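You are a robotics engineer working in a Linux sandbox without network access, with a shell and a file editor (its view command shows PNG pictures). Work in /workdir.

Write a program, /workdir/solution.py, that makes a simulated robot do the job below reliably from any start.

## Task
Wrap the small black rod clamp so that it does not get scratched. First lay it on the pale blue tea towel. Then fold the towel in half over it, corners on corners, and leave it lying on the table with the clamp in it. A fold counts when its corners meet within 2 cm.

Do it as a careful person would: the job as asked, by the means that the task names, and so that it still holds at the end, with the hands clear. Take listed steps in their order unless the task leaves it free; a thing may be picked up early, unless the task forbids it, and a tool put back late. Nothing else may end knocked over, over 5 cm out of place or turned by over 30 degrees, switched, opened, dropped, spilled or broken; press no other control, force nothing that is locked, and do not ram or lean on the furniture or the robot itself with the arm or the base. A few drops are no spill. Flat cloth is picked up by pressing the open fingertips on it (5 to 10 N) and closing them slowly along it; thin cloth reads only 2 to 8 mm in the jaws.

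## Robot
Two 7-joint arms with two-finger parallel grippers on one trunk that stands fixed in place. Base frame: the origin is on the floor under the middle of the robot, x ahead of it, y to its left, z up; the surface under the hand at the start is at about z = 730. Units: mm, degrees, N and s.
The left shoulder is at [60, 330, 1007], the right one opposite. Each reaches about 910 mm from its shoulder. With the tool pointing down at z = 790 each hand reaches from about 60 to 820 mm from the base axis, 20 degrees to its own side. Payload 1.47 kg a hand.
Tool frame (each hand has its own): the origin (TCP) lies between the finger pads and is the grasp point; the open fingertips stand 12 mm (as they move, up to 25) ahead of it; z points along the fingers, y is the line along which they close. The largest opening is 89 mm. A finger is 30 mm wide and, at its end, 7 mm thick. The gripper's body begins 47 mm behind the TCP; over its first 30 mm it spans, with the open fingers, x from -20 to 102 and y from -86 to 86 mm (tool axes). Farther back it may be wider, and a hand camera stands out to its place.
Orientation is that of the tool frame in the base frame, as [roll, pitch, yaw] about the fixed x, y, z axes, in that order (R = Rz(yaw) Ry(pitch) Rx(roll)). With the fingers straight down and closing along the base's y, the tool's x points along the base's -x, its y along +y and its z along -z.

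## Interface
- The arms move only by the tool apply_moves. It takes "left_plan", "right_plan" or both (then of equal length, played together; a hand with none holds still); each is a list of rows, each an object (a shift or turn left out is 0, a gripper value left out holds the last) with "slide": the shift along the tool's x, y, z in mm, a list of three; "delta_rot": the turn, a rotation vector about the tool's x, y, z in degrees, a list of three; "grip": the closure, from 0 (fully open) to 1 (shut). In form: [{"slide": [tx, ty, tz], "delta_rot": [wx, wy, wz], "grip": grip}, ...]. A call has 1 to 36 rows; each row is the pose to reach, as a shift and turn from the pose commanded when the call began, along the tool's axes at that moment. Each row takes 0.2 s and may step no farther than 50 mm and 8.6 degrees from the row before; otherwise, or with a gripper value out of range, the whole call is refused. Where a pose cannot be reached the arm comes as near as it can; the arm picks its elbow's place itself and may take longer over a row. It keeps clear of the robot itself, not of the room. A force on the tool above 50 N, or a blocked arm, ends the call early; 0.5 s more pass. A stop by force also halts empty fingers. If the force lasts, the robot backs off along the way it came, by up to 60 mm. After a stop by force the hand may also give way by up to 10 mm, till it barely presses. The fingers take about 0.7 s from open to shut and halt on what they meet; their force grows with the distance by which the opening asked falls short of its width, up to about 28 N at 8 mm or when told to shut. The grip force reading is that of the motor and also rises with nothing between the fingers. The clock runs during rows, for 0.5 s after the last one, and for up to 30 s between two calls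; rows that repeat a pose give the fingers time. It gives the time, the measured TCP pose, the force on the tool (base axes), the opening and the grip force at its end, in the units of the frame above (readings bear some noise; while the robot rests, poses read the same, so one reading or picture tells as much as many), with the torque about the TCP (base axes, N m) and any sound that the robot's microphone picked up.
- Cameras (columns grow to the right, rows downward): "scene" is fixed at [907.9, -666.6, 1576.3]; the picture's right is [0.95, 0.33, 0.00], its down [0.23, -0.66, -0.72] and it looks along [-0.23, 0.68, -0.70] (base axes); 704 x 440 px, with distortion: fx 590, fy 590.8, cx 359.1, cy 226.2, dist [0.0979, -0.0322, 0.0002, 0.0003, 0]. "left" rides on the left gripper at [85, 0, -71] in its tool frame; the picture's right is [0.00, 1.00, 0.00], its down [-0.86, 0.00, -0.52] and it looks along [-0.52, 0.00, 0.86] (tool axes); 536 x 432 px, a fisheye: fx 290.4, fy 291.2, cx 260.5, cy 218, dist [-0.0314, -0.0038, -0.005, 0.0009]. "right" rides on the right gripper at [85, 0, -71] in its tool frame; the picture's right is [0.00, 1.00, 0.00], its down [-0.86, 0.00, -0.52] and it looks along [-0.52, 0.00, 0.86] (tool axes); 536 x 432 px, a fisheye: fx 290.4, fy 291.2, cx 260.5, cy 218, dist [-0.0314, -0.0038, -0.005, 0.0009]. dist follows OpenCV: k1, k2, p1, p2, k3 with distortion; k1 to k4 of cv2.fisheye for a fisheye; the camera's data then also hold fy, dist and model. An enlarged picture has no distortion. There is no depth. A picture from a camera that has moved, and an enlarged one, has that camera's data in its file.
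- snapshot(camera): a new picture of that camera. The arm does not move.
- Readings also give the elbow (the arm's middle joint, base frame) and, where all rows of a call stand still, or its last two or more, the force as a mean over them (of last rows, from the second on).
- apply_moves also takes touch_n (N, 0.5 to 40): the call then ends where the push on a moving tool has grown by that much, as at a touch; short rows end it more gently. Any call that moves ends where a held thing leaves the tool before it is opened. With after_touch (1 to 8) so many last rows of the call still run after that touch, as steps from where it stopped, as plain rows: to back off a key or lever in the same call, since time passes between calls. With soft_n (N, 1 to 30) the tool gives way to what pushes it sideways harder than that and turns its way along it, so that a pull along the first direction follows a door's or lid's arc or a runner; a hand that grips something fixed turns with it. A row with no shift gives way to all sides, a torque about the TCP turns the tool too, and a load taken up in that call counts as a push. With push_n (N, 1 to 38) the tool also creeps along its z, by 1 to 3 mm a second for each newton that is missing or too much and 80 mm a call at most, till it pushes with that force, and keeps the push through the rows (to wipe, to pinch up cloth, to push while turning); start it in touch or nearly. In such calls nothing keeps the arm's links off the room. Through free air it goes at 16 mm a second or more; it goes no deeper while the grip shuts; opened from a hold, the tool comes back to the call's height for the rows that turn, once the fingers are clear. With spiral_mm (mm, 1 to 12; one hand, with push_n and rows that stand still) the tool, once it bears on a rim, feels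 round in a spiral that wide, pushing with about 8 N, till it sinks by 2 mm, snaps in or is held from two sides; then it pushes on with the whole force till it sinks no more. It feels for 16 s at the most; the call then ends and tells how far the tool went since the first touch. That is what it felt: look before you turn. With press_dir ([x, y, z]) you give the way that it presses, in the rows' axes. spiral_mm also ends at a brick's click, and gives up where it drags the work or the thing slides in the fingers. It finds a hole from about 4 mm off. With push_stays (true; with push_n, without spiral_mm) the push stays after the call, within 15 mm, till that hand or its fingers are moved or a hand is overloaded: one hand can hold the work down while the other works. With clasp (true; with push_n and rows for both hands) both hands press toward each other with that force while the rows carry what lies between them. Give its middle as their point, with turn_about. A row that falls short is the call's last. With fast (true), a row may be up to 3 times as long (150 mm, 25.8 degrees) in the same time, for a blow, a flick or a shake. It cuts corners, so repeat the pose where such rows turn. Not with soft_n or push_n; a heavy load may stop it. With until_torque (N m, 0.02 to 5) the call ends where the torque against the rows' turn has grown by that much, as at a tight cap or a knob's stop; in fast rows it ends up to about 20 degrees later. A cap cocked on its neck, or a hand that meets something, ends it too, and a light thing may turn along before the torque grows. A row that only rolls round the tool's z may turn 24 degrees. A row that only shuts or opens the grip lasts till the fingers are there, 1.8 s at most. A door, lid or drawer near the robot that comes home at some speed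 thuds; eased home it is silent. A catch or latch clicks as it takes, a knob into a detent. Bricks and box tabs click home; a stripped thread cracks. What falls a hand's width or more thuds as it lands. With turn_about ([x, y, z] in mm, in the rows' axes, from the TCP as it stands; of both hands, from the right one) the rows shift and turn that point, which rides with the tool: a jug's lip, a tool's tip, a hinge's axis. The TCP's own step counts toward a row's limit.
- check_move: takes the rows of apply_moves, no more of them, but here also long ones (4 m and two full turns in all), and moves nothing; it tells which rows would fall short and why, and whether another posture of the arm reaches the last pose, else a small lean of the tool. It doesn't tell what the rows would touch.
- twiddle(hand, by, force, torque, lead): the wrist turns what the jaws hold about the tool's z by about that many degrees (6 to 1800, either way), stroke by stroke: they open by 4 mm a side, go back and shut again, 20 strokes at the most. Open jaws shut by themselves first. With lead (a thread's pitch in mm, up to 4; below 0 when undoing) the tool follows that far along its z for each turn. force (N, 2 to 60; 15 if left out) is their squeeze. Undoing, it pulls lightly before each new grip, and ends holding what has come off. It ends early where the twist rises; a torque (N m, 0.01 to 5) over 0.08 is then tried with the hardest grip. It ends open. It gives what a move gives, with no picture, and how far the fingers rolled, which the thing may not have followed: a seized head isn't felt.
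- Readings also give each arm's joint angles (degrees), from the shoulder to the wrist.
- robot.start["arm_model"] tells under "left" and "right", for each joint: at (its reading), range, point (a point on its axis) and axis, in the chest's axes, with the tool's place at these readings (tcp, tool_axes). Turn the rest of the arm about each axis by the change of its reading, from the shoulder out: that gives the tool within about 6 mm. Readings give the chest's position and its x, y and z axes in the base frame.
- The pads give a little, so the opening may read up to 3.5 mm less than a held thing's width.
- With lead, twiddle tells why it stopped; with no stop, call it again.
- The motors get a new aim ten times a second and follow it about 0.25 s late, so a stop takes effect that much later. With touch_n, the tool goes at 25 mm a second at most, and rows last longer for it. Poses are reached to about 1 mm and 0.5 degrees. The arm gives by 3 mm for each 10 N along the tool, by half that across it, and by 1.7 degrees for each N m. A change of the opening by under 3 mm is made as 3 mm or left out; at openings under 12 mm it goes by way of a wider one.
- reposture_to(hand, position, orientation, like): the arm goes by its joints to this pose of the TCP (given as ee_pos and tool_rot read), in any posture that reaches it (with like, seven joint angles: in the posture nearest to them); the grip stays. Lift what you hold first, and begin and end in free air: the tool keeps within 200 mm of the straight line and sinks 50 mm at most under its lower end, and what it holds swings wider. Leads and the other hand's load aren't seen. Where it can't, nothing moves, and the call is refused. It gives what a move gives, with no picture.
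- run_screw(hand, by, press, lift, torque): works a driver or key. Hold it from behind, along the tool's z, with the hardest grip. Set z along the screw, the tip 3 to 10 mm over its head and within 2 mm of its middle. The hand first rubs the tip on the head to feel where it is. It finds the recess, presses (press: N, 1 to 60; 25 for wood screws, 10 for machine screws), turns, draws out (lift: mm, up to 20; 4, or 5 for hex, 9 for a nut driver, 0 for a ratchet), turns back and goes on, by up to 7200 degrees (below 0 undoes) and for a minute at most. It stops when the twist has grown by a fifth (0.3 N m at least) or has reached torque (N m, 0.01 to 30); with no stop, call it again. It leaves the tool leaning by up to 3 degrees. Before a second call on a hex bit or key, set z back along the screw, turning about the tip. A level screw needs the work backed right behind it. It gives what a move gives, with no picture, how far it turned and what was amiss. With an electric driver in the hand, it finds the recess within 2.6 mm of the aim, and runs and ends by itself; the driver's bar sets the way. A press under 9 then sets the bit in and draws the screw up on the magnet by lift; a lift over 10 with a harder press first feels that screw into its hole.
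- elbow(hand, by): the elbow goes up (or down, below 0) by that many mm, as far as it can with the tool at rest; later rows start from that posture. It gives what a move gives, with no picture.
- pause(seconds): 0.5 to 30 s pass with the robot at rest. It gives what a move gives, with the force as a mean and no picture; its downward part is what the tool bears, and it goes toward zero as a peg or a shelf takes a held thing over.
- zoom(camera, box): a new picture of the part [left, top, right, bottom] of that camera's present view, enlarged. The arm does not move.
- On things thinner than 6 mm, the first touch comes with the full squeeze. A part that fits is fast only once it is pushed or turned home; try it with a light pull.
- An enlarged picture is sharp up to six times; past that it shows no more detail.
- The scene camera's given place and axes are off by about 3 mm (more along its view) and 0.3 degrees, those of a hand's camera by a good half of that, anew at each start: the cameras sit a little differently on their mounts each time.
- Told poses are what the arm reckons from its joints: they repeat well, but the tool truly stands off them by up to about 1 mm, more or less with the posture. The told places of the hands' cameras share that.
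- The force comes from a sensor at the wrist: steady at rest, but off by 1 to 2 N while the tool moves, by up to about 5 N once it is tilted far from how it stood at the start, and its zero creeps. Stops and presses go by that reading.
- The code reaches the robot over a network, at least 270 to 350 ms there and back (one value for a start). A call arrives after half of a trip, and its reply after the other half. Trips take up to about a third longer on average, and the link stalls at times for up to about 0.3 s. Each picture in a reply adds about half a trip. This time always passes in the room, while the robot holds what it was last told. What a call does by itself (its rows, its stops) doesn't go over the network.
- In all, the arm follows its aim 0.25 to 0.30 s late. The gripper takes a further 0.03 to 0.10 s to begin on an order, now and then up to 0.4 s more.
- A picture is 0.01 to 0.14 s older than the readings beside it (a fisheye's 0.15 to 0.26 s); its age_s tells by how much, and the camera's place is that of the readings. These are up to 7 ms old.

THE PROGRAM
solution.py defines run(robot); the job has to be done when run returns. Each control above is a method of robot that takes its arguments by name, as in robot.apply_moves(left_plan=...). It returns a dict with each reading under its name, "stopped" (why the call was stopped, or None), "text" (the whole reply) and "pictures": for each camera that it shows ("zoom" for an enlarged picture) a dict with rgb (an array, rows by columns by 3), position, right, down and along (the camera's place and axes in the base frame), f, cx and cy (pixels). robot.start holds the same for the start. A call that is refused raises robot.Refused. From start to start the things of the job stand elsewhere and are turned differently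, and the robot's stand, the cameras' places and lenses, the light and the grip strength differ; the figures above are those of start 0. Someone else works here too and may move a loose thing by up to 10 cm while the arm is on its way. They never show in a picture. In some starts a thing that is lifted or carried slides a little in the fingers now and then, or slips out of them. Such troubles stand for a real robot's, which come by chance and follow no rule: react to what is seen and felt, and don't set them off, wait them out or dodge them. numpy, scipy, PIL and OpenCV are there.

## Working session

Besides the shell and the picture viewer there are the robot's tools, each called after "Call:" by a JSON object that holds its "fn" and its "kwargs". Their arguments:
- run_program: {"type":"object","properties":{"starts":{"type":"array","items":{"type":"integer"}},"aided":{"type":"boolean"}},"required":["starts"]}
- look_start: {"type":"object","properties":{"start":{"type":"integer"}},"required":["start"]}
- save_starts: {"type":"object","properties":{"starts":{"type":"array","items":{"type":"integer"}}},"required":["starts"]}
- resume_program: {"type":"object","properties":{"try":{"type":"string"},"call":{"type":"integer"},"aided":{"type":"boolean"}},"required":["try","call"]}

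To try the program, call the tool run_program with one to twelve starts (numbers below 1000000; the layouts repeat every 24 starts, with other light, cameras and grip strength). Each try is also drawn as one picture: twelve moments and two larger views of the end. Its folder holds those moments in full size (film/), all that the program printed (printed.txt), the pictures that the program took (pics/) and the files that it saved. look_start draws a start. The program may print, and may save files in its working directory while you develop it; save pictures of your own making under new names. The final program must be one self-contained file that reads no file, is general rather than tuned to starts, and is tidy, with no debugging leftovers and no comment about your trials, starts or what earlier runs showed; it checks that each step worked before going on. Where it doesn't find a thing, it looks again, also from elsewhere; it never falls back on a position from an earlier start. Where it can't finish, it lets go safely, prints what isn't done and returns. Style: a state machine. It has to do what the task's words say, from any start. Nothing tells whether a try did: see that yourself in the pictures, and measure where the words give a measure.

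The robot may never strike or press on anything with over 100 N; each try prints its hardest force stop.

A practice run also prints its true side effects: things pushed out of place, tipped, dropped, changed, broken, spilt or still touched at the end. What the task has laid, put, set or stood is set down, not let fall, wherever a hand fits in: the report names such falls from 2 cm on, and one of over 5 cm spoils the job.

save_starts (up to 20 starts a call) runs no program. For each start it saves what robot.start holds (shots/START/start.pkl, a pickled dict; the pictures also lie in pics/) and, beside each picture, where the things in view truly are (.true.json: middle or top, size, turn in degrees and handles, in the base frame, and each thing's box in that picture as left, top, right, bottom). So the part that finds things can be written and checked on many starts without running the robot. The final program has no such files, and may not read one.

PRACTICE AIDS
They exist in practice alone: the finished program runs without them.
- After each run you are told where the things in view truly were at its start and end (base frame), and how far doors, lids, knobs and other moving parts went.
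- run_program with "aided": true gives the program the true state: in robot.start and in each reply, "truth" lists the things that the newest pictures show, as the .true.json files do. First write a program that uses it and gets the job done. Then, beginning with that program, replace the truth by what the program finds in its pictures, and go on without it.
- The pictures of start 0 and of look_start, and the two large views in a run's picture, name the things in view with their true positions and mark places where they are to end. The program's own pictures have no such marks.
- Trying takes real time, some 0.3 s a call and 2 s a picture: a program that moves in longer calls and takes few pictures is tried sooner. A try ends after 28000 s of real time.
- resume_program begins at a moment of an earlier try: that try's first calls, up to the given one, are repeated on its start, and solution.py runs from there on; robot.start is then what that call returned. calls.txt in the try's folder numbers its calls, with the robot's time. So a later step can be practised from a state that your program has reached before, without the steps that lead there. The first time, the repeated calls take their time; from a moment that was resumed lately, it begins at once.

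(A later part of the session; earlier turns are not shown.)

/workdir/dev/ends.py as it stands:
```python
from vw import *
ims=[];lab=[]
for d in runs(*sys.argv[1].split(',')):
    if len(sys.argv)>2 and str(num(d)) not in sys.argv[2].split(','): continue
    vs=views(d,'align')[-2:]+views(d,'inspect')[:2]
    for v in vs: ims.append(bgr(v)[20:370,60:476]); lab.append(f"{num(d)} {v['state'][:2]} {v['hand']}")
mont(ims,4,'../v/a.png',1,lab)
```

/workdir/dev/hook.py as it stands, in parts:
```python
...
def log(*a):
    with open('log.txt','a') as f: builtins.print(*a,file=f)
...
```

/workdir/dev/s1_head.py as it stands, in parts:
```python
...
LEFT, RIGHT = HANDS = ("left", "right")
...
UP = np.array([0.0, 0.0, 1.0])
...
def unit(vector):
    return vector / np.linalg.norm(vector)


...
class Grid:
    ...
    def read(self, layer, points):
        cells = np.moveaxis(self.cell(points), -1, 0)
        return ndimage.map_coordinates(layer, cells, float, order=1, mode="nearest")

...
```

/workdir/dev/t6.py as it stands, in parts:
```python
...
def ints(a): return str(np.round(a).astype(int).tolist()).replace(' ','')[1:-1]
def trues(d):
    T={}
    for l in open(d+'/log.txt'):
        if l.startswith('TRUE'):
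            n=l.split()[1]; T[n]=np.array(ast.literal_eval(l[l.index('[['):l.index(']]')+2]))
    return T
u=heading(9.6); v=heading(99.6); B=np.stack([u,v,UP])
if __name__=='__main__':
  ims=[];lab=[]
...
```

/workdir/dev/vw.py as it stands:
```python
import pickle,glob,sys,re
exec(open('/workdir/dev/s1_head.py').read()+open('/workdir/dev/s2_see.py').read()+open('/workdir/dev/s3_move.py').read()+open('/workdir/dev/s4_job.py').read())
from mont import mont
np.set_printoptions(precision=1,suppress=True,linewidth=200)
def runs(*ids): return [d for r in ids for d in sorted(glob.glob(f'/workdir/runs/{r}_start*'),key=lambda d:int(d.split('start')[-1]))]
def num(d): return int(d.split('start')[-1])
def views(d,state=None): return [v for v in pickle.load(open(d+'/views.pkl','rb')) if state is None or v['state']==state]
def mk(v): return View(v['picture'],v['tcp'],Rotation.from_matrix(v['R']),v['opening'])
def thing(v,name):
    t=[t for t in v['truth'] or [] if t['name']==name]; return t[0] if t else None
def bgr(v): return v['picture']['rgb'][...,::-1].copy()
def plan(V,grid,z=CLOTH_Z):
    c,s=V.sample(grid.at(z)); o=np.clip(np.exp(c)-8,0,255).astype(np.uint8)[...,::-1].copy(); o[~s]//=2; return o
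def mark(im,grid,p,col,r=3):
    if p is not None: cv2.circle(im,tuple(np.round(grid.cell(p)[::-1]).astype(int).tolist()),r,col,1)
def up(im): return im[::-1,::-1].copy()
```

Call:
{"fn": "run_program", "kwargs": {"starts": [3,6,7,10,11,13,15,18,20,21,22,23], "aided": true}}

```text
start 3: the program ran to its end; ended at 248 s after 138 calls; force stops 0; side effects: none; picture: runs/051_start3/film.png
truly, at the start (base frame, mm): rod clamp middle [763.0, 228.0, 742.0], turned 135.0 degrees; tea towel middle [649.0, -1.0, 731.0], its own corners [[778.0, 179.0, 731.0], [480.0, 129.0, 731.0], [525.0, -172.0, 731.0], [823.0, -121.0, 731.0]], 100% lying open; tea table top top [765.0, 350.0, 730.0], turned -90.0 degrees; mug middle [506.0, 380.0, 777.0], turned -140.0 degrees; mug middle [686.0, 450.0, 777.0], turned -100.0 degrees; mug middle [536.0, 550.0, 777.0], turned 180.0 degrees
truly, at the end (base frame, mm): tea towel middle [566.0, -17.0, 736.0], its own corners [[614.0, 140.0, 731.0], [621.0, 135.0, 731.0], [651.0, -154.0, 731.0], [648.0, -155.0, 731.0]], 50% lying open; tea table top top [765.0, 350.0, 730.0], turned -90.0 degrees; mug middle [506.0, 380.0, 777.0], turned -140.0 degrees; mug middle [686.0, 450.0, 777.0], turned -100.0 degrees
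truly, parts that move: kettle lid turns from 0 (shut) to 82 (open) degrees: -0 at the start, -0 to -0 on the way, -0 at the end; kettle switch turns from 0 (shut) to 14 (open) degrees: 0 at the start, 0 to 0 on the way, 0 at the end
lay_down: the clamp slipped out
look_for_clamp: stopped in row 1 (left hand): the held thing left the tool; the commanded pose is now the measured one
aim -1,0,0|0,1,0|-3,0,0|1,-1,0 w [2.4, 2.0] fold 4,0,0|-4,2,0 align -1,0,0|-1,-1,0 held -41,22,19|-2,2,23 T 4 release -21,-31,26|-18,25,45 smooth 6,-6,0|3,0,0 The clamp is wrapped.

start 6: the program ran to its end; ended at 177 s after 97 calls; force stops 0; side effects: none; picture: runs/051_start6/film.png
truly, at the start (base frame, mm): rod clamp middle [436.0, 205.0, 742.0], turned 155.0 degrees; tea towel middle [549.0, -1.0, 731.0], its own corners [[678.0, 179.0, 731.0], [380.0, 129.0, 731.0], [425.0, -172.0, 731.0], [723.0, -121.0, 731.0]], 100% lying open; tea table top top [665.0, 350.0, 730.0], turned -90.0 degrees; mug middle [569.0, 380.0, 777.0], turned -140.0 degrees; mug middle [599.0, 550.0, 777.0], turned 180.0 degrees; mug middle [749.0, 450.0, 777.0], turned -100.0 degrees; flask cup middle [850.0, 450.0, 962.0], turned -90.0 degrees; vacuum flask middle [850.0, 450.0, 856.0], turned -90.0 degrees
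truly, at the end (base frame, mm): tea towel middle [560.0, 7.0, 735.0], its own corners [[610.0, 160.0, 731.0], [604.0, 162.0, 733.0], [648.0, -121.0, 731.0], [643.0, -134.0, 731.0]], 52% lying open; tea table top top [665.0, 350.0, 730.0], turned -90.0 degrees; mug middle [569.0, 380.0, 777.0], turned -140.0 degrees; mug middle [749.0, 450.0, 777.0], turned -100.0 degrees; flask cup middle [850.0, 450.0, 962.0], turned -90.0 degrees; vacuum flask middle [850.0, 450.0, 856.0], turned -90.0 degrees; mug middle [599.0, 550.0, 777.0], turned 180.0 degrees
truly, parts that move: kettle lid turns from 0 (shut) to 82 (open) degrees: -0 at the start, -0 to -0 on the way, -0 at the end; kettle switch turns from 0 (shut) to 14 (open) degrees: 0 at the start, 0 to 0 on the way, 0 at the end; water cooler cold paddle turns from 0 (shut) to 22 (open) degrees: -0 at the start, -0 to -0 on the way, -0 at the end
aim 1,1,0|-1,1,0|0,2,0|2,-1,0 w [2.5, 2.5] fold -2,4,0|-1,5,0 align 3,-1,0|-7,-1,0 held -35,15,18|1,-2,9 T 3 release -31,-20,25|-8,14,11 smooth -6,3,2|7,12,0 The clamp is wrapped.

start 7: the program ran to its end; ended at 180 s after 97 calls; force stops 0; side effects: none; picture: runs/051_start7/film.png
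truly, at the start (base frame, mm): rod clamp middle [550.0, 234.0, 742.0], turned -143.0 degrees; tea towel middle [649.0, -1.0, 731.0], its own corners [[778.0, 179.0, 731.0], [480.0, 129.0, 731.0], [525.0, -172.0, 731.0], [823.0, -121.0, 731.0]], 100% lying open; tea table top top [765.0, 350.0, 730.0], turned -90.0 degrees; mug middle [640.0, 380.0, 777.0], turned -140.0 degrees
truly, at the end (base frame, mm): tea towel middle [565.0, -11.0, 735.0], its own corners [[613.0, 142.0, 731.0], [612.0, 139.0, 735.0], [657.0, -132.0, 731.0], [647.0, -151.0, 731.0]], 50% lying open; tea table top top [765.0, 350.0, 730.0], turned -90.0 degrees; mug middle [640.0, 380.0, 777.0], turned -140.0 degrees
truly, parts that move: kettle lid turns from 0 (shut) to 82 (open) degrees: -0 at the start, -0 to -0 on the way, -0 at the end; kettle switch turns from 0 (shut) to 14 (open) degrees: 0 at the start, 0 to 0 on the way, 0 at the end
aim 1,1,0|-1,0,0|3,1,0|2,0,0 w [2.4, 2.0] fold -2,1,0|-3,3,0 align 0,-1,0|2,0,0 held -43,22,17|-2,3,21 T 4 release -27,-26,24|12,16,8 smooth -1,-3,4|13,17,0 The clamp is wrapped.

start 10: the program ran to its end; ended at 232 s after 131 calls; force stops 0; side effects: none; picture: runs/051_start10/film.png
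truly, at the start (base frame, mm): rod clamp middle [576.0, 151.0, 742.0], turned -166.0 degrees; tea towel middle [649.0, -101.0, 731.0], its own corners [[778.0, 79.0, 731.0], [480.0, 29.0, 731.0], [525.0, -272.0, 731.0], [823.0, -221.0, 731.0]], 100% lying open; tea table top top [765.0, 250.0, 730.0], turned -90.0 degrees; mug middle [453.0, 280.0, 777.0], turned -140.0 degrees; mug middle [633.0, 350.0, 777.0], turned -100.0 degrees; mug middle [483.0, 450.0, 777.0], turned 180.0 degrees
truly, at the end (base frame, mm): tea towel middle [575.0, -113.0, 735.0], its own corners [[621.0, 42.0, 731.0], [621.0, 39.0, 733.0], [665.0, -245.0, 731.0], [657.0, -251.0, 731.0]], 51% lying open; tea table top top [765.0, 250.0, 730.0], turned -90.0 degrees; mug middle [453.0, 280.0, 777.0], turned -140.0 degrees; mug middle [633.0, 350.0, 777.0], turned -100.0 degrees
truly, parts that move: kettle lid turns from 0 (shut) to 82 (open) degrees: -0 at the start, -0 to -0 on the way, -0 at the end; kettle switch turns from 0 (shut) to 14 (open) degrees: 0 at the start, 0 to 0 on the way, 0 at the end
survey: no flat towel in sight
lay_down: the clamp slipped out
aim 0,0,0|0,1,0|2,3,0|-2,3,0 w [2.4, 2.0] fold -4,0,0|0,1,0 align 2,2,0|-1,-3,0 held -40,22,19|-1,-1,21 T 4 release -25,-27,26|-6,22,39 smooth -1,-3,2|9,5,0 The clamp is wrapped.

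start 11: the program ran to its end; ended at 195 s after 105 calls; force stops 0; side effects: none; picture: runs/051_start11/film.png
truly, at the start (base frame, mm): rod clamp middle [455.0, 461.0, 742.0], turned 152.0 degrees; tea towel middle [649.0, -51.0, 731.0], its own corners [[778.0, 129.0, 731.0], [480.0, 79.0, 731.0], [525.0, -222.0, 731.0], [823.0, -171.0, 731.0]], 100% lying open; tea table top top [765.0, 300.0, 730.0], turned -90.0 degrees; mug middle [570.0, 419.0, 777.0], turned -140.0 degrees
truly, at the end (base frame, mm): tea towel middle [569.0, -62.0, 736.0], its own corners [[611.0, 94.0, 731.0], [613.0, 91.0, 733.0], [659.0, -191.0, 731.0], [653.0, -198.0, 731.0]], 51% lying open; tea table top top [765.0, 300.0, 730.0], turned -90.0 degrees; mug middle [570.0, 419.0, 777.0], turned -140.0 degrees
truly, parts that move: kettle lid turns from 0 (shut) to 82 (open) degrees: -0 at the start, -0 to -0 on the way, -0 at the end; kettle switch turns from 0 (shut) to 14 (open) degrees: 0 at the start, 0 to 0 on the way, 0 at the end
aim 0,1,0|0,-2,0|-3,-4,0|-1,5,0 w [2.4, 2.0] fold -2,12,0|3,3,0 align 2,2,0|1,2,0 held -43,18,18|1,0,18 T 4 release -22,-28,25|1,8,1 smooth 1,-3,2|7,6,0 The clamp is wrapped.

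start 13: the program ran to its end; ended at 178 s after 97 calls; force stops 0; side effects: none; picture: runs/051_start13/film.png
truly, at the start (base frame, mm): rod clamp middle [401.0, 284.0, 742.0], turned -1.0 degrees; tea towel middle [599.0, -51.0, 731.0], its own corners [[728.0, 129.0, 731.0], [430.0, 79.0, 731.0], [475.0, -222.0, 731.0], [773.0, -171.0, 731.0]], 100% lying open; tea table top top [715.0, 300.0, 730.0], turned -90.0 degrees; mug middle [520.0, 299.0, 777.0], turned -140.0 degrees; mug middle [550.0, 469.0, 777.0], turned 180.0 degrees; mug middle [700.0, 369.0, 777.0], turned -100.0 degrees
truly, at the end (base frame, mm): tea towel middle [569.0, -52.0, 735.0], its own corners [[613.0, 102.0, 731.0], [613.0, 102.0, 733.0], [663.0, -178.0, 731.0], [651.0, -191.0, 731.0]], 51% lying open; tea table top top [715.0, 300.0, 730.0], turned -90.0 degrees; mug middle [520.0, 299.0, 777.0], turned -140.0 degrees; mug middle [700.0, 369.0, 777.0], turned -100.0 degrees; mug middle [550.0, 469.0, 777.0], turned 180.0 degrees
truly, parts that move: kettle switch turns from 0 (shut) to 14 (open) degrees: 0 at the start, 0 to 0 on the way, 0 at the end; kettle lid turns from 0 (shut) to 82 (open) degrees: -0 at the start, -0 to -0 on the way, -0 at the end
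aim -1,0,0|1,1,0|3,1,0|1,-2,0 w [2.5, 2.2] fold -6,4,0|-2,7,0 align 1,0,0|-3,0,0 held -40,20,18|-2,2,23 T 4 release -22,-25,25|11,10,0 smooth 0,0,2|14,11,0 The clamp is wrapped.

start 15: the program ran to its end; ended at 179 s after 97 calls; force stops 0; side effects: none; picture: runs/051_start15/film.png
truly, at the start (base frame, mm): rod clamp middle [690.0, 260.0, 742.0], turned -171.0 degrees; tea towel middle [599.0, -101.0, 731.0], its own corners [[728.0, 79.0, 731.0], [430.0, 29.0, 731.0], [475.0, -272.0, 731.0], [773.0, -221.0, 731.0]], 100% lying open; tea table top top [715.0, 250.0, 730.0], turned -90.0 degrees; kettle switch middle [724.0, 632.0, 768.0], turned to 0.0 degrees (shut 0.0, open 14.0); mug middle [550.0, 506.0, 777.0], turned 180.0 degrees; kettle lid middle [821.0, 684.0, 945.0], turned to -0.0 degrees (shut 0.0, open 82.0); kettle middle [820.0, 656.0, 844.0], turned -90.0 degrees; kettle base middle [820.0, 688.0, 741.0], turned -90.0 degrees; mug middle [700.0, 405.0, 777.0], turned -100.0 degrees; mug middle [520.0, 335.0, 777.0], turned -140.0 degrees
truly, at the end (base frame, mm): tea towel middle [567.0, -103.0, 735.0], its own corners [[616.0, 50.0, 731.0], [613.0, 50.0, 733.0], [659.0, -228.0, 731.0], [650.0, -243.0, 731.0]], 51% lying open; tea table top top [715.0, 250.0, 730.0], turned -90.0 degrees; mug middle [520.0, 335.0, 777.0], turned -140.0 degrees; mug middle [700.0, 405.0, 777.0], turned -100.0 degrees
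truly, parts that move: kettle switch turns from 0 (shut) to 14 (open) degrees: 0 at the start, 0 to 0 on the way, 0 at the end; kettle lid turns from 0 (shut) to 82 (open) degrees: -0 at the start, -0 to -0 on the way, -0 at the end
aim 1,0,0|0,0,0|2,2,0|1,1,0 w [2.4, 2.4] fold -3,0,0|-2,1,0 align 1,0,0|-1,0,0 held -42,20,17|1,-1,19 T 4 release -31,-27,26|9,14,1 smooth -3,0,2|11,13,0 The clamp is wrapped.

start 18: the program ran to its end; ended at 187 s after 113 calls; force stops 0; side effects: none; picture: runs/051_start18/film.png
truly, at the start (base frame, mm): rod clamp middle [361.0, 236.0, 742.0], turned -93.0 degrees; tea towel middle [549.0, -51.0, 731.0], its own corners [[678.0, 129.0, 731.0], [380.0, 79.0, 731.0], [425.0, -222.0, 731.0], [723.0, -171.0, 731.0]], 100% lying open; tea table top top [665.0, 300.0, 730.0], turned -90.0 degrees; flask cup middle [850.0, 400.0, 962.0], turned -90.0 degrees; mug middle [470.0, 431.0, 777.0], turned -140.0 degrees; vacuum flask middle [850.0, 400.0, 856.0], turned -90.0 degrees; mug middle [650.0, 501.0, 777.0], turned -100.0 degrees; mug middle [500.0, 601.0, 777.0], turned 180.0 degrees
truly, at the end (base frame, mm): tea towel middle [567.0, -44.0, 736.0], its own corners [[613.0, 110.0, 731.0], [611.0, 110.0, 733.0], [659.0, -172.0, 731.0], [650.0, -184.0, 731.0]], 51% lying open; tea table top top [665.0, 300.0, 730.0], turned -90.0 degrees; mug middle [470.0, 431.0, 777.0], turned -140.0 degrees; flask cup middle [850.0, 400.0, 962.0], turned -90.0 degrees; vacuum flask middle [850.0, 400.0, 856.0], turned -90.0 degrees
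truly, parts that move: kettle lid turns from 0 (shut) to 82 (open) degrees: -0 at the start, -0 to -0 on the way, -0 at the end; kettle switch turns from 0 (shut) to 14 (open) degrees: 0 at the start, 0 to 0 on the way, 0 at the end
lay_down: the clamp slipped out
aim 0,1,0|0,1,0|2,2,0|2,1,0 w [2.3, 1.9] fold -5,2,0|-3,4,0 align -1,-3,0|1,-1,0 held -43,23,19|-1,1,22 T 2 release -26,-24,24|-6,24,39 smooth -2,0,2|11,10,0 The clamp is wrapped.

start 20: the program ran to its end; ended at 176 s after 102 calls; force stops 0; side effects: none; picture: runs/051_start20/film.png
truly, at the start (base frame, mm): rod clamp middle [308.0, 137.0, 742.0], turned 114.0 degrees; tea towel middle [549.0, -101.0, 731.0], its own corners [[678.0, 79.0, 731.0], [380.0, 29.0, 731.0], [425.0, -272.0, 731.0], [723.0, -221.0, 731.0]], 100% lying open; tea table top top [665.0, 250.0, 730.0], turned -90.0 degrees; mug middle [470.0, 250.0, 777.0], turned -140.0 degrees; mug middle [650.0, 320.0, 777.0], turned -100.0 degrees; mug middle [500.0, 421.0, 777.0], turned 180.0 degrees; flask cup middle [850.0, 350.0, 962.0], turned -90.0 degrees; vacuum flask middle [850.0, 350.0, 856.0], turned -90.0 degrees
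truly, at the end (base frame, mm): tea towel middle [569.0, -97.0, 735.0], its own corners [[616.0, 56.0, 731.0], [614.0, 55.0, 733.0], [660.0, -223.0, 731.0], [650.0, -237.0, 731.0]], 52% lying open; tea table top top [665.0, 250.0, 730.0], turned -90.0 degrees; mug middle [470.0, 250.0, 777.0], turned -140.0 degrees; mug middle [650.0, 320.0, 777.0], turned -100.0 degrees; flask cup middle [850.0, 350.0, 962.0], turned -90.0 degrees; mug middle [500.0, 421.0, 777.0], turned 180.0 degrees; vacuum flask middle [850.0, 350.0, 856.0], turned -90.0 degrees
truly, parts that move: kettle lid turns from 0 (shut) to 82 (open) degrees: -0 at the start, -0 to -0 on the way, -0 at the end; kettle switch turns from 0 (shut) to 14 (open) degrees: 0 at the start, 0 to 0 on the way, 0 at the end
aim 0,0,0|0,0,0|2,0,0|2,-2,0 w [2.8, 2.0] fold 0,0,0|-3,3,0 align 0,0,0|1,1,0 held -42,21,18|-2,2,22 T 4 release -30,-26,26|-4,22,37 smooth -2,-1,2|12,12,0 The clamp is wrapped.

start 21: the program ran to its end; ended at 190 s after 109 calls; force stops 0; side effects: none; picture: runs/051_start21/film.png
truly, at the start (base frame, mm): rod clamp middle [680.0, 387.0, 742.0], turned 13.0 degrees; tea towel middle [549.0, -51.0, 731.0], its own corners [[678.0, 129.0, 731.0], [380.0, 79.0, 731.0], [425.0, -222.0, 731.0], [723.0, -171.0, 731.0]], 100% lying open; tea table top top [665.0, 300.0, 730.0], turned -90.0 degrees; mug middle [500.0, 589.0, 777.0], turned 180.0 degrees; mug middle [470.0, 418.0, 777.0], turned -140.0 degrees; mug middle [650.0, 489.0, 777.0], turned -100.0 degrees; kettle switch middle [674.0, 682.0, 768.0], turned to 0.0 degrees (shut 0.0, open 14.0)
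truly, at the end (base frame, mm): tea towel middle [566.0, -50.0, 736.0], its own corners [[620.0, 103.0, 731.0], [618.0, 101.0, 733.0], [647.0, -186.0, 733.0], [648.0, -190.0, 731.0]], 50% lying open; tea table top top [665.0, 300.0, 730.0], turned -90.0 degrees; mug middle [470.0, 418.0, 777.0], turned -140.0 degrees; flask cup middle [850.0, 400.0, 962.0], turned -90.0 degrees; vacuum flask middle [850.0, 400.0, 856.0], turned -90.0 degrees
truly, parts that move: kettle switch turns from 0 (shut) to 14 (open) degrees: 0 at the start, 0 to 0 on the way, 0 at the end; kettle lid turns from 0 (shut) to 82 (open) degrees: -0 at the start, -0 to -0 on the way, -0 at the end
lay_down: the clamp slipped out
aim 0,0,0|0,0,0|6,4,0|2,1,0 w [2.4, 1.9] fold -3,-7,0|-5,-2,0 align 2,0,0|-2,0,0 held -39,20,19|-1,0,22 T 4 release -28,-26,24|-4,6,2 smooth -2,-2,2|0,4,2 The clamp is wrapped.

start 22: the program ran to its end; ended at 197 s after 105 calls; force stops 0; side effects: none; picture: runs/051_start22/film.png
truly, at the start (base frame, mm): rod clamp middle [579.0, 348.0, 742.0], turned -166.0 degrees; tea towel middle [599.0, -1.0, 731.0], its own corners [[728.0, 179.0, 731.0], [430.0, 129.0, 731.0], [475.0, -171.0, 731.0], [773.0, -121.0, 731.0]], 100% lying open; tea table top top [715.0, 350.0, 730.0], turned -90.0 degrees; mug middle [459.0, 380.0, 777.0], turned -140.0 degrees; mug middle [489.0, 550.0, 777.0], turned 180.0 degrees; mug middle [639.0, 450.0, 777.0], turned -100.0 degrees
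truly, at the end (base frame, mm): tea towel middle [564.0, -4.0, 736.0], its own corners [[611.0, 149.0, 731.0], [611.0, 149.0, 734.0], [656.0, -128.0, 731.0], [645.0, -143.0, 731.0]], 52% lying open; tea table top top [715.0, 350.0, 730.0], turned -90.0 degrees; mug middle [459.0, 380.0, 777.0], turned -140.0 degrees; mug middle [639.0, 450.0, 777.0], turned -100.0 degrees
truly, parts that move: kettle switch turns from 0 (shut) to 14 (open) degrees: 0 at the start, 0 to 0 on the way, 0 at the end; kettle lid turns from 0 (shut) to 82 (open) degrees: -0 at the start, -0 to -0 on the way, -0 at the end
aim 1,0,0|-1,-1,0|1,1,0|1,1,0 w [2.5, 2.5] fold -3,3,0|-2,3,0 align 0,1,0|0,0,0 held -42,21,18|-1,0,18 T 3 release -26,-27,25|8,14,1 smooth 0,0,3|13,13,0 The clamp is wrapped.

start 23: the program ran to its end; ended at 212 s after 119 calls; force stops 0; side effects: none; picture: runs/051_start23/film.png
truly, at the start (base frame, mm): rod clamp middle [751.0, 379.0, 742.0], turned 54.0 degrees; tea towel middle [599.0, -51.0, 731.0], its own corners [[728.0, 129.0, 731.0], [430.0, 79.0, 731.0], [475.0, -222.0, 731.0], [773.0, -171.0, 731.0]], 100% lying open; tea table top top [715.0, 300.0, 730.0], turned -90.0 degrees; mug middle [550.0, 583.0, 777.0], turned 180.0 degrees; mug middle [520.0, 412.0, 777.0], turned -140.0 degrees
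truly, at the end (base frame, mm): tea towel middle [570.0, -55.0, 736.0], its own corners [[627.0, 110.0, 731.0], [622.0, 82.0, 743.0], [643.0, -192.0, 739.0], [657.0, -192.0, 731.0]], 52% lying open; tea table top top [715.0, 300.0, 730.0], turned -90.0 degrees; mug middle [520.0, 412.0, 777.0], turned -140.0 degrees
truly, parts that move: kettle switch turns from 0 (shut) to 14 (open) degrees: 0 at the start, 0 to 0 on the way, 0 at the end; kettle lid turns from 0 (shut) to 82 (open) degrees: -0 at the start, -0 to -0 on the way, -0 at the end
lay_down: the clamp slipped out
aim 0,1,0|0,0,0|0,0,0|-2,6,0 w [2.9, 2.1] fold -1,4,0|3,0,0 align 2,0,0|0,1,0 held -42,18,19|-4,4,21 T 4 release -26,-35,24|-17,3,13 smooth -10,-27,12|-14,2,8 The clamp is wrapped.
```

```bash
cd /workdir/dev; python3 t6.py 051 | cut -c1-200; python3 ends.py 051 23,3,7; sed -n '/STATE align/,/STATE inspect/p' ../runs/051_start23/log.txt | grep -v right | cut -c1-120 | grep -v play
```

```text
3 det ['1,0', '-1,1'] drag 0,0 | -1,0 rel 0,0 | 0,0 sm -7,-7 | 3,-1 width 304 297 291 end 6,-6,0 | 3,0,0
6 det ['-2,1', '1,1'] drag 1,-1 | -6,0 rel 0,0 | 0,0 sm -7,-7 | 2,1 width 305 296 286 end -6,3,2 | 7,12,0
7 det ['0,1', '-3,1'] drag 0,0 | -1,0 rel 0,0 | 0,0 sm -7,-6 | 1,2 width 303 295 275 end -1,-3,4 | 13,17,0
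10 det ['-3,-1', '1,2'] drag 0,0 | 0,0 rel 0,-1 | 0,0 sm -7,-7 | 1,0 width 303 295 287 end -1,-3,2 | 9,5,0
11 det ['-1,0', '-2,-2'] drag 0,0 | -1,0 rel -1,0 | 0,0 sm -8,-9 | 0,0 width 304 295 286 end 1,-3,2 | 7,6,0
13 det ['-1,0', '2,1'] drag 0,0 | -1,1 rel 0,0 | 0,0 sm -7,-8 | 1,0 width 305 295 284 end 0,0,2 | 14,11,0
15 det ['-1,0', '0,1'] drag 0,0 | -1,0 rel 0,0 | 0,0 sm -7,-7 | 0,1 width 303 295 282 end -3,1,2 | 11,13,0
18 det ['0,2', '-2,1'] drag 0,0 | -2,0 rel 0,0 | 0,0 sm -7,-7 | 2,0 width 304 296 286 end -2,0,2 | 11,10,0
20 det ['0,1', '-1,-1'] drag 0,0 | -1,0 rel 0,0 | 0,0 sm -9,-8 | 1,0 width 303 295 282 end -2,-1,2 | 12,12,0
21 det ['-1,0', '1,-1'] drag 0,0 | -2,-1 rel 0,0 | 0,0 sm -8,-8 | 1,0 width 302 294 288 end -2,-2,2 | 0,4,2
22 det ['0,-1', '0,1'] drag 0,0 | -1,1 rel 0,0 | 0,-1 sm -7,-9 | 0,1 width 304 294 281 end 0,0,3 | 13,13,0
23 det ['0,0', '-1,-3'] drag 0,0 | 0,-1 rel 0,0 | 0,0 sm 0,0 | 0,0 width 302 303 275 end -10,-27,12 | -14,2,8
STATE align
       left [601.   79.2 752.8] [-35,0,-35] err 1.1 F [-0.2, -4.1, -0.1] w 2.9 4.3 [-11,55,34,81,6,63,-25] st 567
       left [599.4  79.2 741.2] [-35,0,-35] err 1.0 F [0.0, -4.6, 0.2] w 2.9 4.4 [-11,56,33,81,6,62,-25] st 568
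       left [599.1  81.  741.5] [-35,0,-35] err 3.3 F [0.2, -3.0, 0.3] w 2.9 4.7 [-11,56,33,81,6,63,-26] st 567
TRUE align [[627.0, 110.0, 731.0], [595.0, 70.0, 738.0], [608.0, -178.0, 771.0], [657.0, -192.0, 731.0]] {'name': 'rod c
STATE release
       left [593.7  73.5 748.5] [-35,0,-35] err 0.7 F [0.0, 0.0, 0.2] w 23.6 0.1 [-11,54,34,83,6,62,-25] st 563
       left [616.8 106.9 763.4] [-35,0,-35] err 0.7 F [-0.2, -0.3, 0.5] w 23.6 0.0 [-12,56,33,76,5,68,-26] st 580
       left [616.6 106.5 808.9] [-35,0,0] err 0.7 F [0.3, -0.4, 0.3] w 23.6 0.0 [4,35,22,94,-15,54,-4] st 528
TRUE release [[627.0, 110.0, 731.0], [607.0, 71.0, 755.0], [640.0, -192.0, 744.0], [657.0, -192.0, 731.0]] {'name': 'rod
STATE smooth
       left [616.5 106.6 808.8] [-35,0,0] err 0.2 F [0.1, -0.3, 0.2] w 35.5 0.0 [4,35,22,94,-15,54,-4] st 528
       left [566.7  34.6 791. ] [-35,0,0] err 0.1 F [-0.3, 0.2, -0.1] w 35.5 0.0 [11,34,22,98,-16,50,6] st 513
       left [566.2  34.8 744.7] [-35,0,0] err 0.5 F [0.1, -0.2, 0.4] w 35.5 0.1 [12,39,20,99,-18,46,6] st 511
       left [591.8  71.2 744.5] [-35,0,0] err 0.7 F [0.0, -0.6, 0.2] w 35.5 0.1 [9,40,20,97,-18,46,2] st 517
       left [601.2  84.1 734.3] [-35,0,0] err 0.4 F [-0.2, -0.4, 0.1] w 35.5 0.0 [8,41,19,97,-18,45,1] st 517
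       left [601.6  83.6 732.6] [-35,0,0] err 1.8 F [-1.1, 0.6, 4.8] w 35.5 0.5 [8,42,19,97,-18,45,1] st 518
       left [598.2  77.3 733.2] [-35,0,0] err 1.8 F [0.5, 0.6, 4.4] w 18.4 0.2 [9,41,19,97,-18,44,2] st 517
       left [596.3  76.6 789.7] [-35,0,0] err 4.0 F [0.1, -0.3, 0.0] w 18.4 0.2 [8,35,21,97,-15,50,0] st 518
TRUE smooth [[627.0, 110.0, 731.0], [622.0, 82.0, 743.0], [643.0, -192.0, 739.0], [657.0, -192.0, 731.0]] {'name': 'rod 
STATE inspect
```

View /workdir/v/a.png

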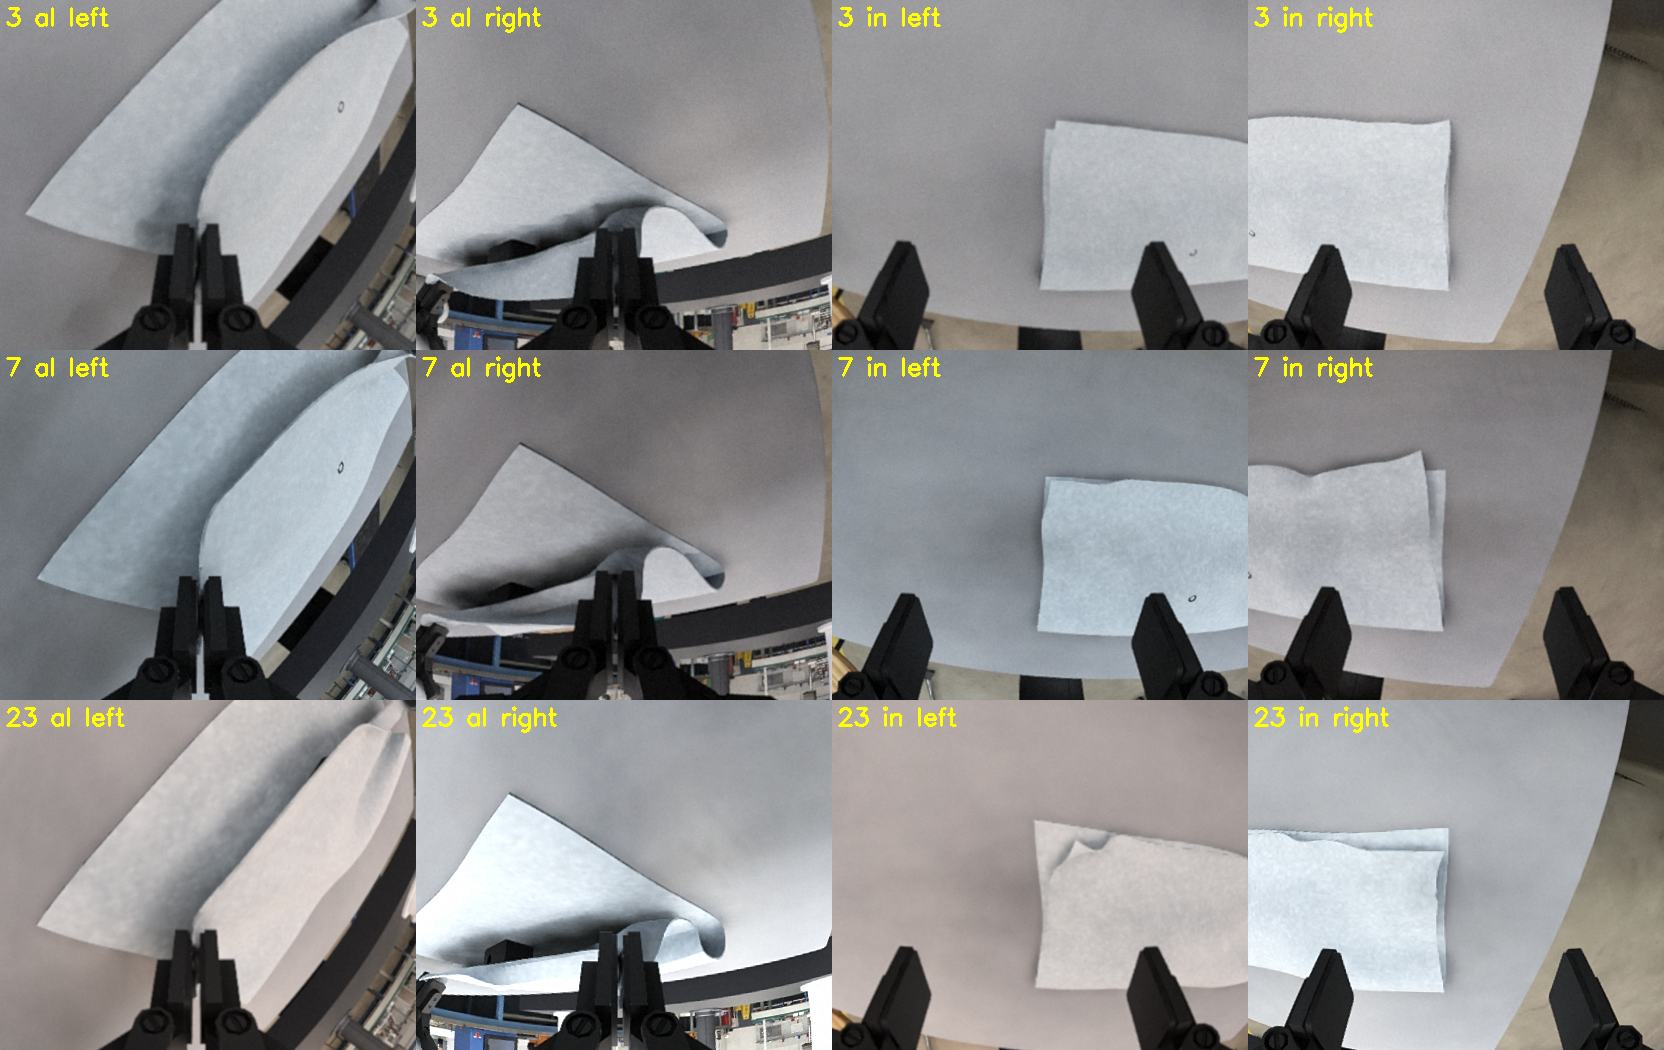

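```bash
cd /workdir/dev; for d in ../runs/032_* ../runs/051_*; do echo -n "${d#../runs/} "; grep -B2 "TRUE pinch" $d/log.txt | tail -3 | head -2 | sed 's/.* w \([0-9.]*\) \([0-9.]*\) .*/\1 \2/' | tr '\n' '|'; grep -B2 "TRUE align" $d/log.txt | head -2 | sed 's/.* w \([0-9.]*\) \([0-9.]*\) .*/\1 \2/' | tr '\n' '|'; echo; done; sed -n '/STATE pinch/,/STATE fold/p' ../runs/051_start23/log.txt | cut -c1-130 | tail -14; grep -B1 -A12 "no flat\|STATE survey" ../runs/051_start10/log.txt | grep -c STATE
```

```text
032_start1 2.3 25.9|2.0 23.7|2.3 26.6|2.0 22.8|
032_start10 2.4 27.9|2.0 28.3|2.4 27.8|1.5 27.9|
032_start12 2.3 27.9|2.0 27.5|2.3 27.9|1.6 28.3|
032_start13 2.5 26.2|2.2 23.2|2.5 25.8|2.2 22.8|
032_start14 2.4 27.9|1.9 28.1|2.4 27.3|1.9 27.8|
032_start15 2.4 25.9|2.0 26.2|2.4 25.8|2.0 26.0|
032_start16 2.5 28.0|2.2 24.1|2.5 28.2|2.2 25.0|
032_start17 2.9 2.7|2.0 27.5|3.2 3.1|2.0 27.7|
032_start19 2.3 28.1|2.0 21.0|2.3 27.6|2.0 20.9|
032_start2 2.4 24.7|2.0 25.4|2.4 25.4|1.6 26.4|
032_start4 2.4 20.9|2.4 20.9|2.4 20.9|2.1 21.3|
032_start5 2.4 28.1|2.0 19.5|2.4 28.3|2.0 19.1|
051_start10 2.4 26.3|2.0 23.3|2.4 27.2|2.0 22.8|
051_start11 2.4 21.5|2.0 15.4|2.4 20.8|2.4 15.5|
051_start13 2.5 27.6|2.2 22.4|2.5 27.9|2.2 22.9|
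051_start15 2.4 26.0|2.4 10.3|2.4 25.9|2.8 10.3|
051_start18 2.3 19.0|1.9 21.7|2.3 18.1|1.9 21.8|
051_start20 2.8 9.8|2.0 26.8|2.4 10.7|1.6 26.7|
051_start21 2.4 20.1|1.9 18.3|2.4 20.0|1.9 17.3|
051_start22 2.5 20.9|2.5 17.4|2.5 20.9|2.0 17.6|
051_start23 2.9 4.0|2.1 23.5|2.9 4.7|2.1 23.8|
051_start3 2.4 28.3|2.0 28.1|2.4 28.2|1.5 27.9|
051_start6 2.5 27.5|2.5 6.0|2.5 27.7|2.8 6.4|
051_start7 2.4 20.8|2.0 26.6|2.4 21.2|2.0 26.6|
       right [ 490.9 -199.1  745.2] [55,40,0] err 0.9 F [-0.6, 0.5, 0.6] w 31.9 0.1 [-18,16,28,142,103,22,-146] st 272
  play 8 {'push_n': 7.0, 'push_stays': True} t 142.0 None
       right [ 491.4 -199.2  740.3] [55,40,0] err 4.9 F [-1.7, -0.2, 6.5] w 32.9 0.6 [-18,17,28,142,104,21,-148] st 274
  play 8 {'push_n': 7.0} t 144.5 None
       left [452.3  64.3 731.3] [-125,0,0] err 4.8 F [-0.9, -0.2, 6.4] w 40.1 1.1 [-9,30,42,126,-35,36,-66] st 397
  play 14 {'push_n': 7.0} t 148.2 None
       left [468.7  51.7 731.9] [-125,0,0] err 1.3 F [-1.6, 0.9, 8.2] w 2.9 4.6 [-6,33,41,122,-35,38,-66] st 417
  play 14 {'push_n': 7.0} t 152.7 None
       right [ 490.4 -198.5  740.3] [55,40,0] err 1.4 F [-2.7, 1.9, 7.7] w 2.1 24.4 [-18,17,27,142,104,22,-148] st 272
  play 4 {} t 154.4 None
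       left [468.7  51.1 743.2] [-125,0,0] err 4.1 F [-0.1, -0.4, 0.6] w 2.9 4.0 [-7,31,42,122,-34,39,-67] st 418
       right [ 490.4 -196.7  753.2] [55,40,0] err 2.2 F [0.0, 0.3, 0.5] w 2.1 23.5 [-18,14,28,143,102,22,-144] st 269
TRUE pinch [[726.0, 128.0, 731.0], [463.0, 54.0, 733.0], [476.0, -217.0, 745.0], [764.0, -174.0, 731.0]] {'name': 'rod clamp', 'ce
STATE fold
2
```

```bash
cd /workdir/dev; cat > t7.py <<'E'
from t6 import *
def tips(d):
    T={}; cur={}
    for l in open(d+'/log.txt'):
        m=re.match(r'\s+(left|right) \[([^\]]*)\]',l)
        if m: cur[m[1]]=np.array(m[2].split(),float)
        if l.startswith('TRUE'): T[l.split()[1]]=dict(cur)
    return T
if __name__=='__main__':
  for d in runs(*sys.argv[1].split(',')):
    T=trues(d); P=tips(d); f=lambda m:'%-11s'%ints(B@m)
    print(d[14:].replace('_start','/').ljust(7),'L',f(T['pinch'][1]-P['pinch'][LEFT]),f(T['align'][1]-P['align'][LEFT]),f(T['release'][1]-T['release'][0]),f(T['smooth'][1]-T['smooth'][0]),'R',f(T['pinch'][2]-P['pinch'][RIGHT]),f(T['align'][2]-P['align'][RIGHT]),f(T['smooth'][2]-T['smooth'][3]),'span',round((P['pinch'][LEFT]-P['pinch'][RIGHT])@v),round((P['align'][LEFT]-P['align'][RIGHT])@v))
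E
python3 t7.py 032,051
```

```text
032/1   L -4,5,-10    -8,-9,-1    -20,-24,25  -1,-5,2     R -12,-12,6   0,0,19      -4,0,2      span 245 256
032/2   L -4,3,-11    -7,-10,-1   -30,-28,23  -2,-4,2     R -15,-15,7   -2,1,24     -8,-1,2     span 246 259
032/4   L -4,4,-12    -9,-10,0    -29,-27,25  1,-2,1      R -14,-13,6   0,0,19      3,6,0       span 246 257
032/5   L -4,5,-11    -7,-9,-2    -29,-27,25  0,-1,2      R -15,-15,4   -1,1,20     9,-3,0      span 245 253
032/10  L -3,4,-12    -7,-9,-2    -28,-31,24  -9,-16,21   R -17,-18,-1  -3,3,23     -11,2,11    span 247 257
032/12  L -4,5,-11    -10,-10,-1  -28,-27,26  -1,-1,2     R -15,-16,5   -1,1,23     9,9,0       span 244 255
032/13  L -4,3,-11    -6,-11,-1   -18,-34,26  2,-13,9     R -15,-16,5   -1,1,22     -5,-9,0     span 247 257
032/14  L -4,3,-12    -8,-11,-2   -24,-35,26  1,-15,5     R -13,-13,6   -1,0,19     -8,-5,0     span 245 256
032/15  L -4,3,-11    -7,-9,-1    -27,-32,24  -6,-15,17   R -15,-14,4   0,0,21      5,3,0       span 248 257
032/16  L -4,3,-12    -9,-10,-1   -30,-27,26  -3,-1,2     R -16,-15,5   -2,1,22     7,7,0       span 246 256
032/17  L -4,3,-12    -6,-15,-5   -24,-30,27  2,-5,1      R -15,-16,3   -2,2,19     -1,-2,1     span 245 262
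032/19  L -3,3,-11    -8,-11,-1   -30,-31,24  -4,-11,2    R -15,-15,5   -1,0,23     -1,2,2      span 247 257
051/3   L -4,4,-11    -7,-9,0     -21,-31,26  6,-6,0      R -15,-15,5   -2,2,23     3,0,0       span 246 256
051/6   L -5,3,-11    -7,-10,-1   -31,-20,25  -6,3,2      R -13,-14,5   1,-2,9      7,12,0      span 247 268
051/7   L -5,3,-12    -8,-10,-1   -27,-26,24  -1,-3,4     R -14,-14,3   -2,3,20     13,17,0     span 247 256
051/10  L -4,4,-11    -7,-10,-2   -25,-27,26  -1,-3,2     R -15,-15,5   -1,-1,21    9,5,0       span 246 257
051/11  L -4,2,-11    -6,-11,0    -22,-28,25  1,-3,2      R -12,-12,6   1,0,18      7,6,0       span 248 260
051/13  L -5,4,-11    -6,-9,-1    -22,-25,25  0,0,2       R -15,-16,5   -2,2,23     14,11,0     span 246 257
051/15  L -4,3,-12    -9,-10,-1   -31,-27,26  -3,1,2      R -12,-12,5   1,-1,19     11,13,0     span 246 259
051/18  L -5,2,-11    -8,-10,0    -26,-24,24  -2,0,2      R -15,-15,4   -1,1,22     11,10,0     span 247 257
051/20  L -4,3,-12    -9,-11,-2   -30,-26,26  -2,-1,2     R -15,-14,5   -2,2,22     12,12,0     span 247 257
051/21  L -3,2,-11    -7,-10,0    -28,-26,24  -2,-2,2     R -15,-15,6   -1,0,22     0,4,2       span 245 258
051/22  L -5,2,-12    -8,-11,-1   -26,-27,25  0,0,3       R -13,-12,5   -1,0,18     13,13,0     span 247 257
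051/23  L -5,4,-10    -6,-10,-4   -26,-35,24  -10,-27,12  R -18,-18,-8  -4,4,22     -14,2,8     span 248 261
```

```bash
cd /workdir/dev; cat > t8.py <<'E'
from t7 import *
rows=[]
for d in runs(*sys.argv[1].split(',')):
    T=trues(d); P=tips(d); txt=open(d+'/log.txt').read(); seg=txt[txt.rindex('STATE pinch'):txt.rindex('TRUE pinch')]
    R=re.findall(r'right \[([^\]]*)\] \[([^\]]*)\] err \S+ F \[([^\]]*)\] w (\S+) (\S+) \[([^\]]*)\]',seg)
    ts=[float(x) for x in re.findall(r' t (\S+) ',seg)]
    i=unit(u+v); s=np.cross(UP,i); c=T['aim'][2]
    g=lambda r:'%5.1f %4.1f %4.1f'%((np.array(r[0].split(),float)-c)@i,(np.array(r[0].split(),float)-c)@s,float(r[0].split()[2])-731)
    k=B@(T['pinch'][2]-P['pinch'][RIGHT])
    rows.append((k[0]+k[1],d[14:].replace('_start','/').ljust(7)+' | '.join(g(r) for r in R[2:5])+'  F '+R[3][2]+' | '+R[4][2]+' w '+R[3][3]+' dt %.1f '%(ts[-2]-ts[-3])+ints(k)))
for r in sorted(rows): print(r[1])
E
python3 t8.py 032,051
```

```text
032/10  27.8 -1.0 14.6 |  28.1 -0.7 10.2 |  27.3 -0.3  9.3  F -0.8, -0.5, 7.4 | -2.8, -1.0, 9.0 w 32.1 dt 15.1 -17,-18,-1
051/23  27.9  0.3 14.2 |  28.1 -0.2  9.3 |  28.1  1.1  9.3  F -1.7, -0.2, 6.5 | -2.7, 1.9, 7.7 w 32.9 dt 4.5 -18,-18,-8
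051/13  29.5  0.2 14.1 |  30.3 -0.5 10.9 |  30.7 -0.7 10.7  F -1.0, 0.4, 7.1 | -1.1, 0.4, 6.8 w 32.0 dt 4.3 -15,-16,5
032/13  29.7  0.3 14.4 |  29.9 -0.3 10.8 |  30.4 -0.7 10.7  F -0.3, 0.5, 4.9 | 0.4, 0.9, 5.8 w 32.0 dt 4.1 -15,-16,5
051/3   30.1  0.1 14.1 |  31.1 -0.8 10.8 |  31.3 -0.8 10.6  F 0.0, 0.7, 6.5 | -0.1, 1.4, 5.8 w 31.9 dt 4.7 -15,-15,5
032/17  30.0  0.6 14.0 |  30.2 -1.0 11.1 |  30.6 -0.6 11.5  F -0.7, -0.8, 6.4 | -1.6, -1.2, 9.0 w 32.5 dt 4.1 -15,-16,3
051/18  29.6  0.2 15.4 |  30.7  0.5 10.8 |  30.9 -0.1 10.8  F 0.4, -0.5, 5.6 | 1.1, -0.3, 5.6 w 31.5 dt 4.2 -15,-15,4
032/16  28.7 -0.2 14.9 |  29.8 -1.2 10.7 |  30.2 -1.5 10.5  F 0.8, -0.3, 6.5 | -1.1, 0.0, 8.8 w 31.7 dt 3.9 -16,-15,5
032/2   29.6  0.0 14.8 |  30.7  0.1 10.6 |  31.2  0.1 10.5  F -1.0, 0.1, 7.9 | 1.1, 0.8, 6.0 w 32.0 dt 11.1 -15,-15,7
032/12  30.2  1.0 14.7 |  30.0  0.2 10.4 |  30.7  0.2 10.4  F -0.2, 0.7, 7.1 | 0.9, 1.7, 6.7 w 32.4 dt 4.4 -15,-16,5
032/19  29.7  0.5 14.8 |  30.4 -0.2 10.6 |  31.0 -0.3 10.6  F -0.6, 1.1, 7.2 | -0.2, 1.2, 6.7 w 31.6 dt 3.8 -15,-15,5
051/21  29.0  0.1 14.1 |  29.9 -0.6 10.6 |  30.5 -1.1 10.3  F 0.4, 1.1, 5.0 | 0.2, 0.9, 6.6 w 31.6 dt 4.3 -15,-15,6
032/5   29.9 -0.6 14.4 |  30.7 -1.1 11.4 |  31.5 -0.7 11.3  F 1.1, -0.3, 7.7 | 1.2, 0.6, 6.8 w 31.6 dt 4.9 -15,-15,4
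051/20  28.7 -0.1 15.4 |  29.0 -0.5 10.8 |  29.2 -1.0 10.7  F -0.9, 0.1, 7.4 | 0.0, 0.0, 6.5 w 32.0 dt 4.7 -15,-14,5
051/10  28.7  0.2 14.5 |  29.1  0.0 10.6 |  29.9  0.3 10.4  F -0.6, -0.4, 5.1 | -0.3, -0.6, 6.6 w 32.1 dt 4.9 -15,-15,5
032/15  28.3  0.1 14.4 |  29.5 -0.5 10.3 |  29.4 -1.0 10.0  F -0.9, 0.6, 7.0 | -0.2, 0.0, 6.8 w 31.6 dt 4.4 -15,-14,4
051/7   28.2  1.6 13.9 |  28.9  1.1 10.4 |  29.4  0.4 10.6  F 1.8, -0.4, 7.5 | 2.4, 0.1, 7.6 w 32.1 dt 4.1 -14,-14,3
051/6   28.7  0.7 14.3 |  29.5 -0.8  9.8 |  29.8 -1.2 10.2  F 1.1, -0.2, 6.3 | 1.6, -0.2, 6.8 w 31.9 dt 8.8 -13,-14,5
032/4   29.1  0.3 14.6 |  29.9  0.0 10.8 |  30.7 -0.5 10.6  F -1.7, -1.1, 7.2 | -0.8, -0.6, 6.2 w 32.1 dt 10.4 -14,-13,6
032/14  28.9  1.1 14.4 |  29.7 -0.0 10.4 |  29.8 -0.3 10.6  F -1.8, -1.0, 6.9 | 0.4, -0.3, 5.7 w 31.9 dt 4.3 -13,-13,6
051/22  28.1  0.8 14.0 |  29.2 -0.9 10.0 |  29.7 -0.7 10.6  F -0.4, -1.8, 7.5 | 0.5, -0.1, 7.9 w 32.5 dt 4.4 -13,-12,5
051/15  28.1  1.1 14.8 |  28.8  0.0 10.3 |  28.9 -0.7 10.2  F -1.1, 0.3, 7.2 | -0.1, -0.7, 6.6 w 31.6 dt 10.3 -12,-12,5
051/11  28.0 -0.5 14.3 |  27.9 -0.9 10.1 |  28.5 -1.0 10.2  F -0.4, 0.7, 7.5 | 0.6, 2.0, 6.1 w 31.9 dt 10.2 -12,-12,6
032/1   28.7  1.5 14.7 |  29.3  0.7 10.1 |  29.6  0.7 10.5  F -0.7, -0.2, 6.9 | 1.0, 0.0, 7.7 w 31.9 dt 6.5 -12,-12,6
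```

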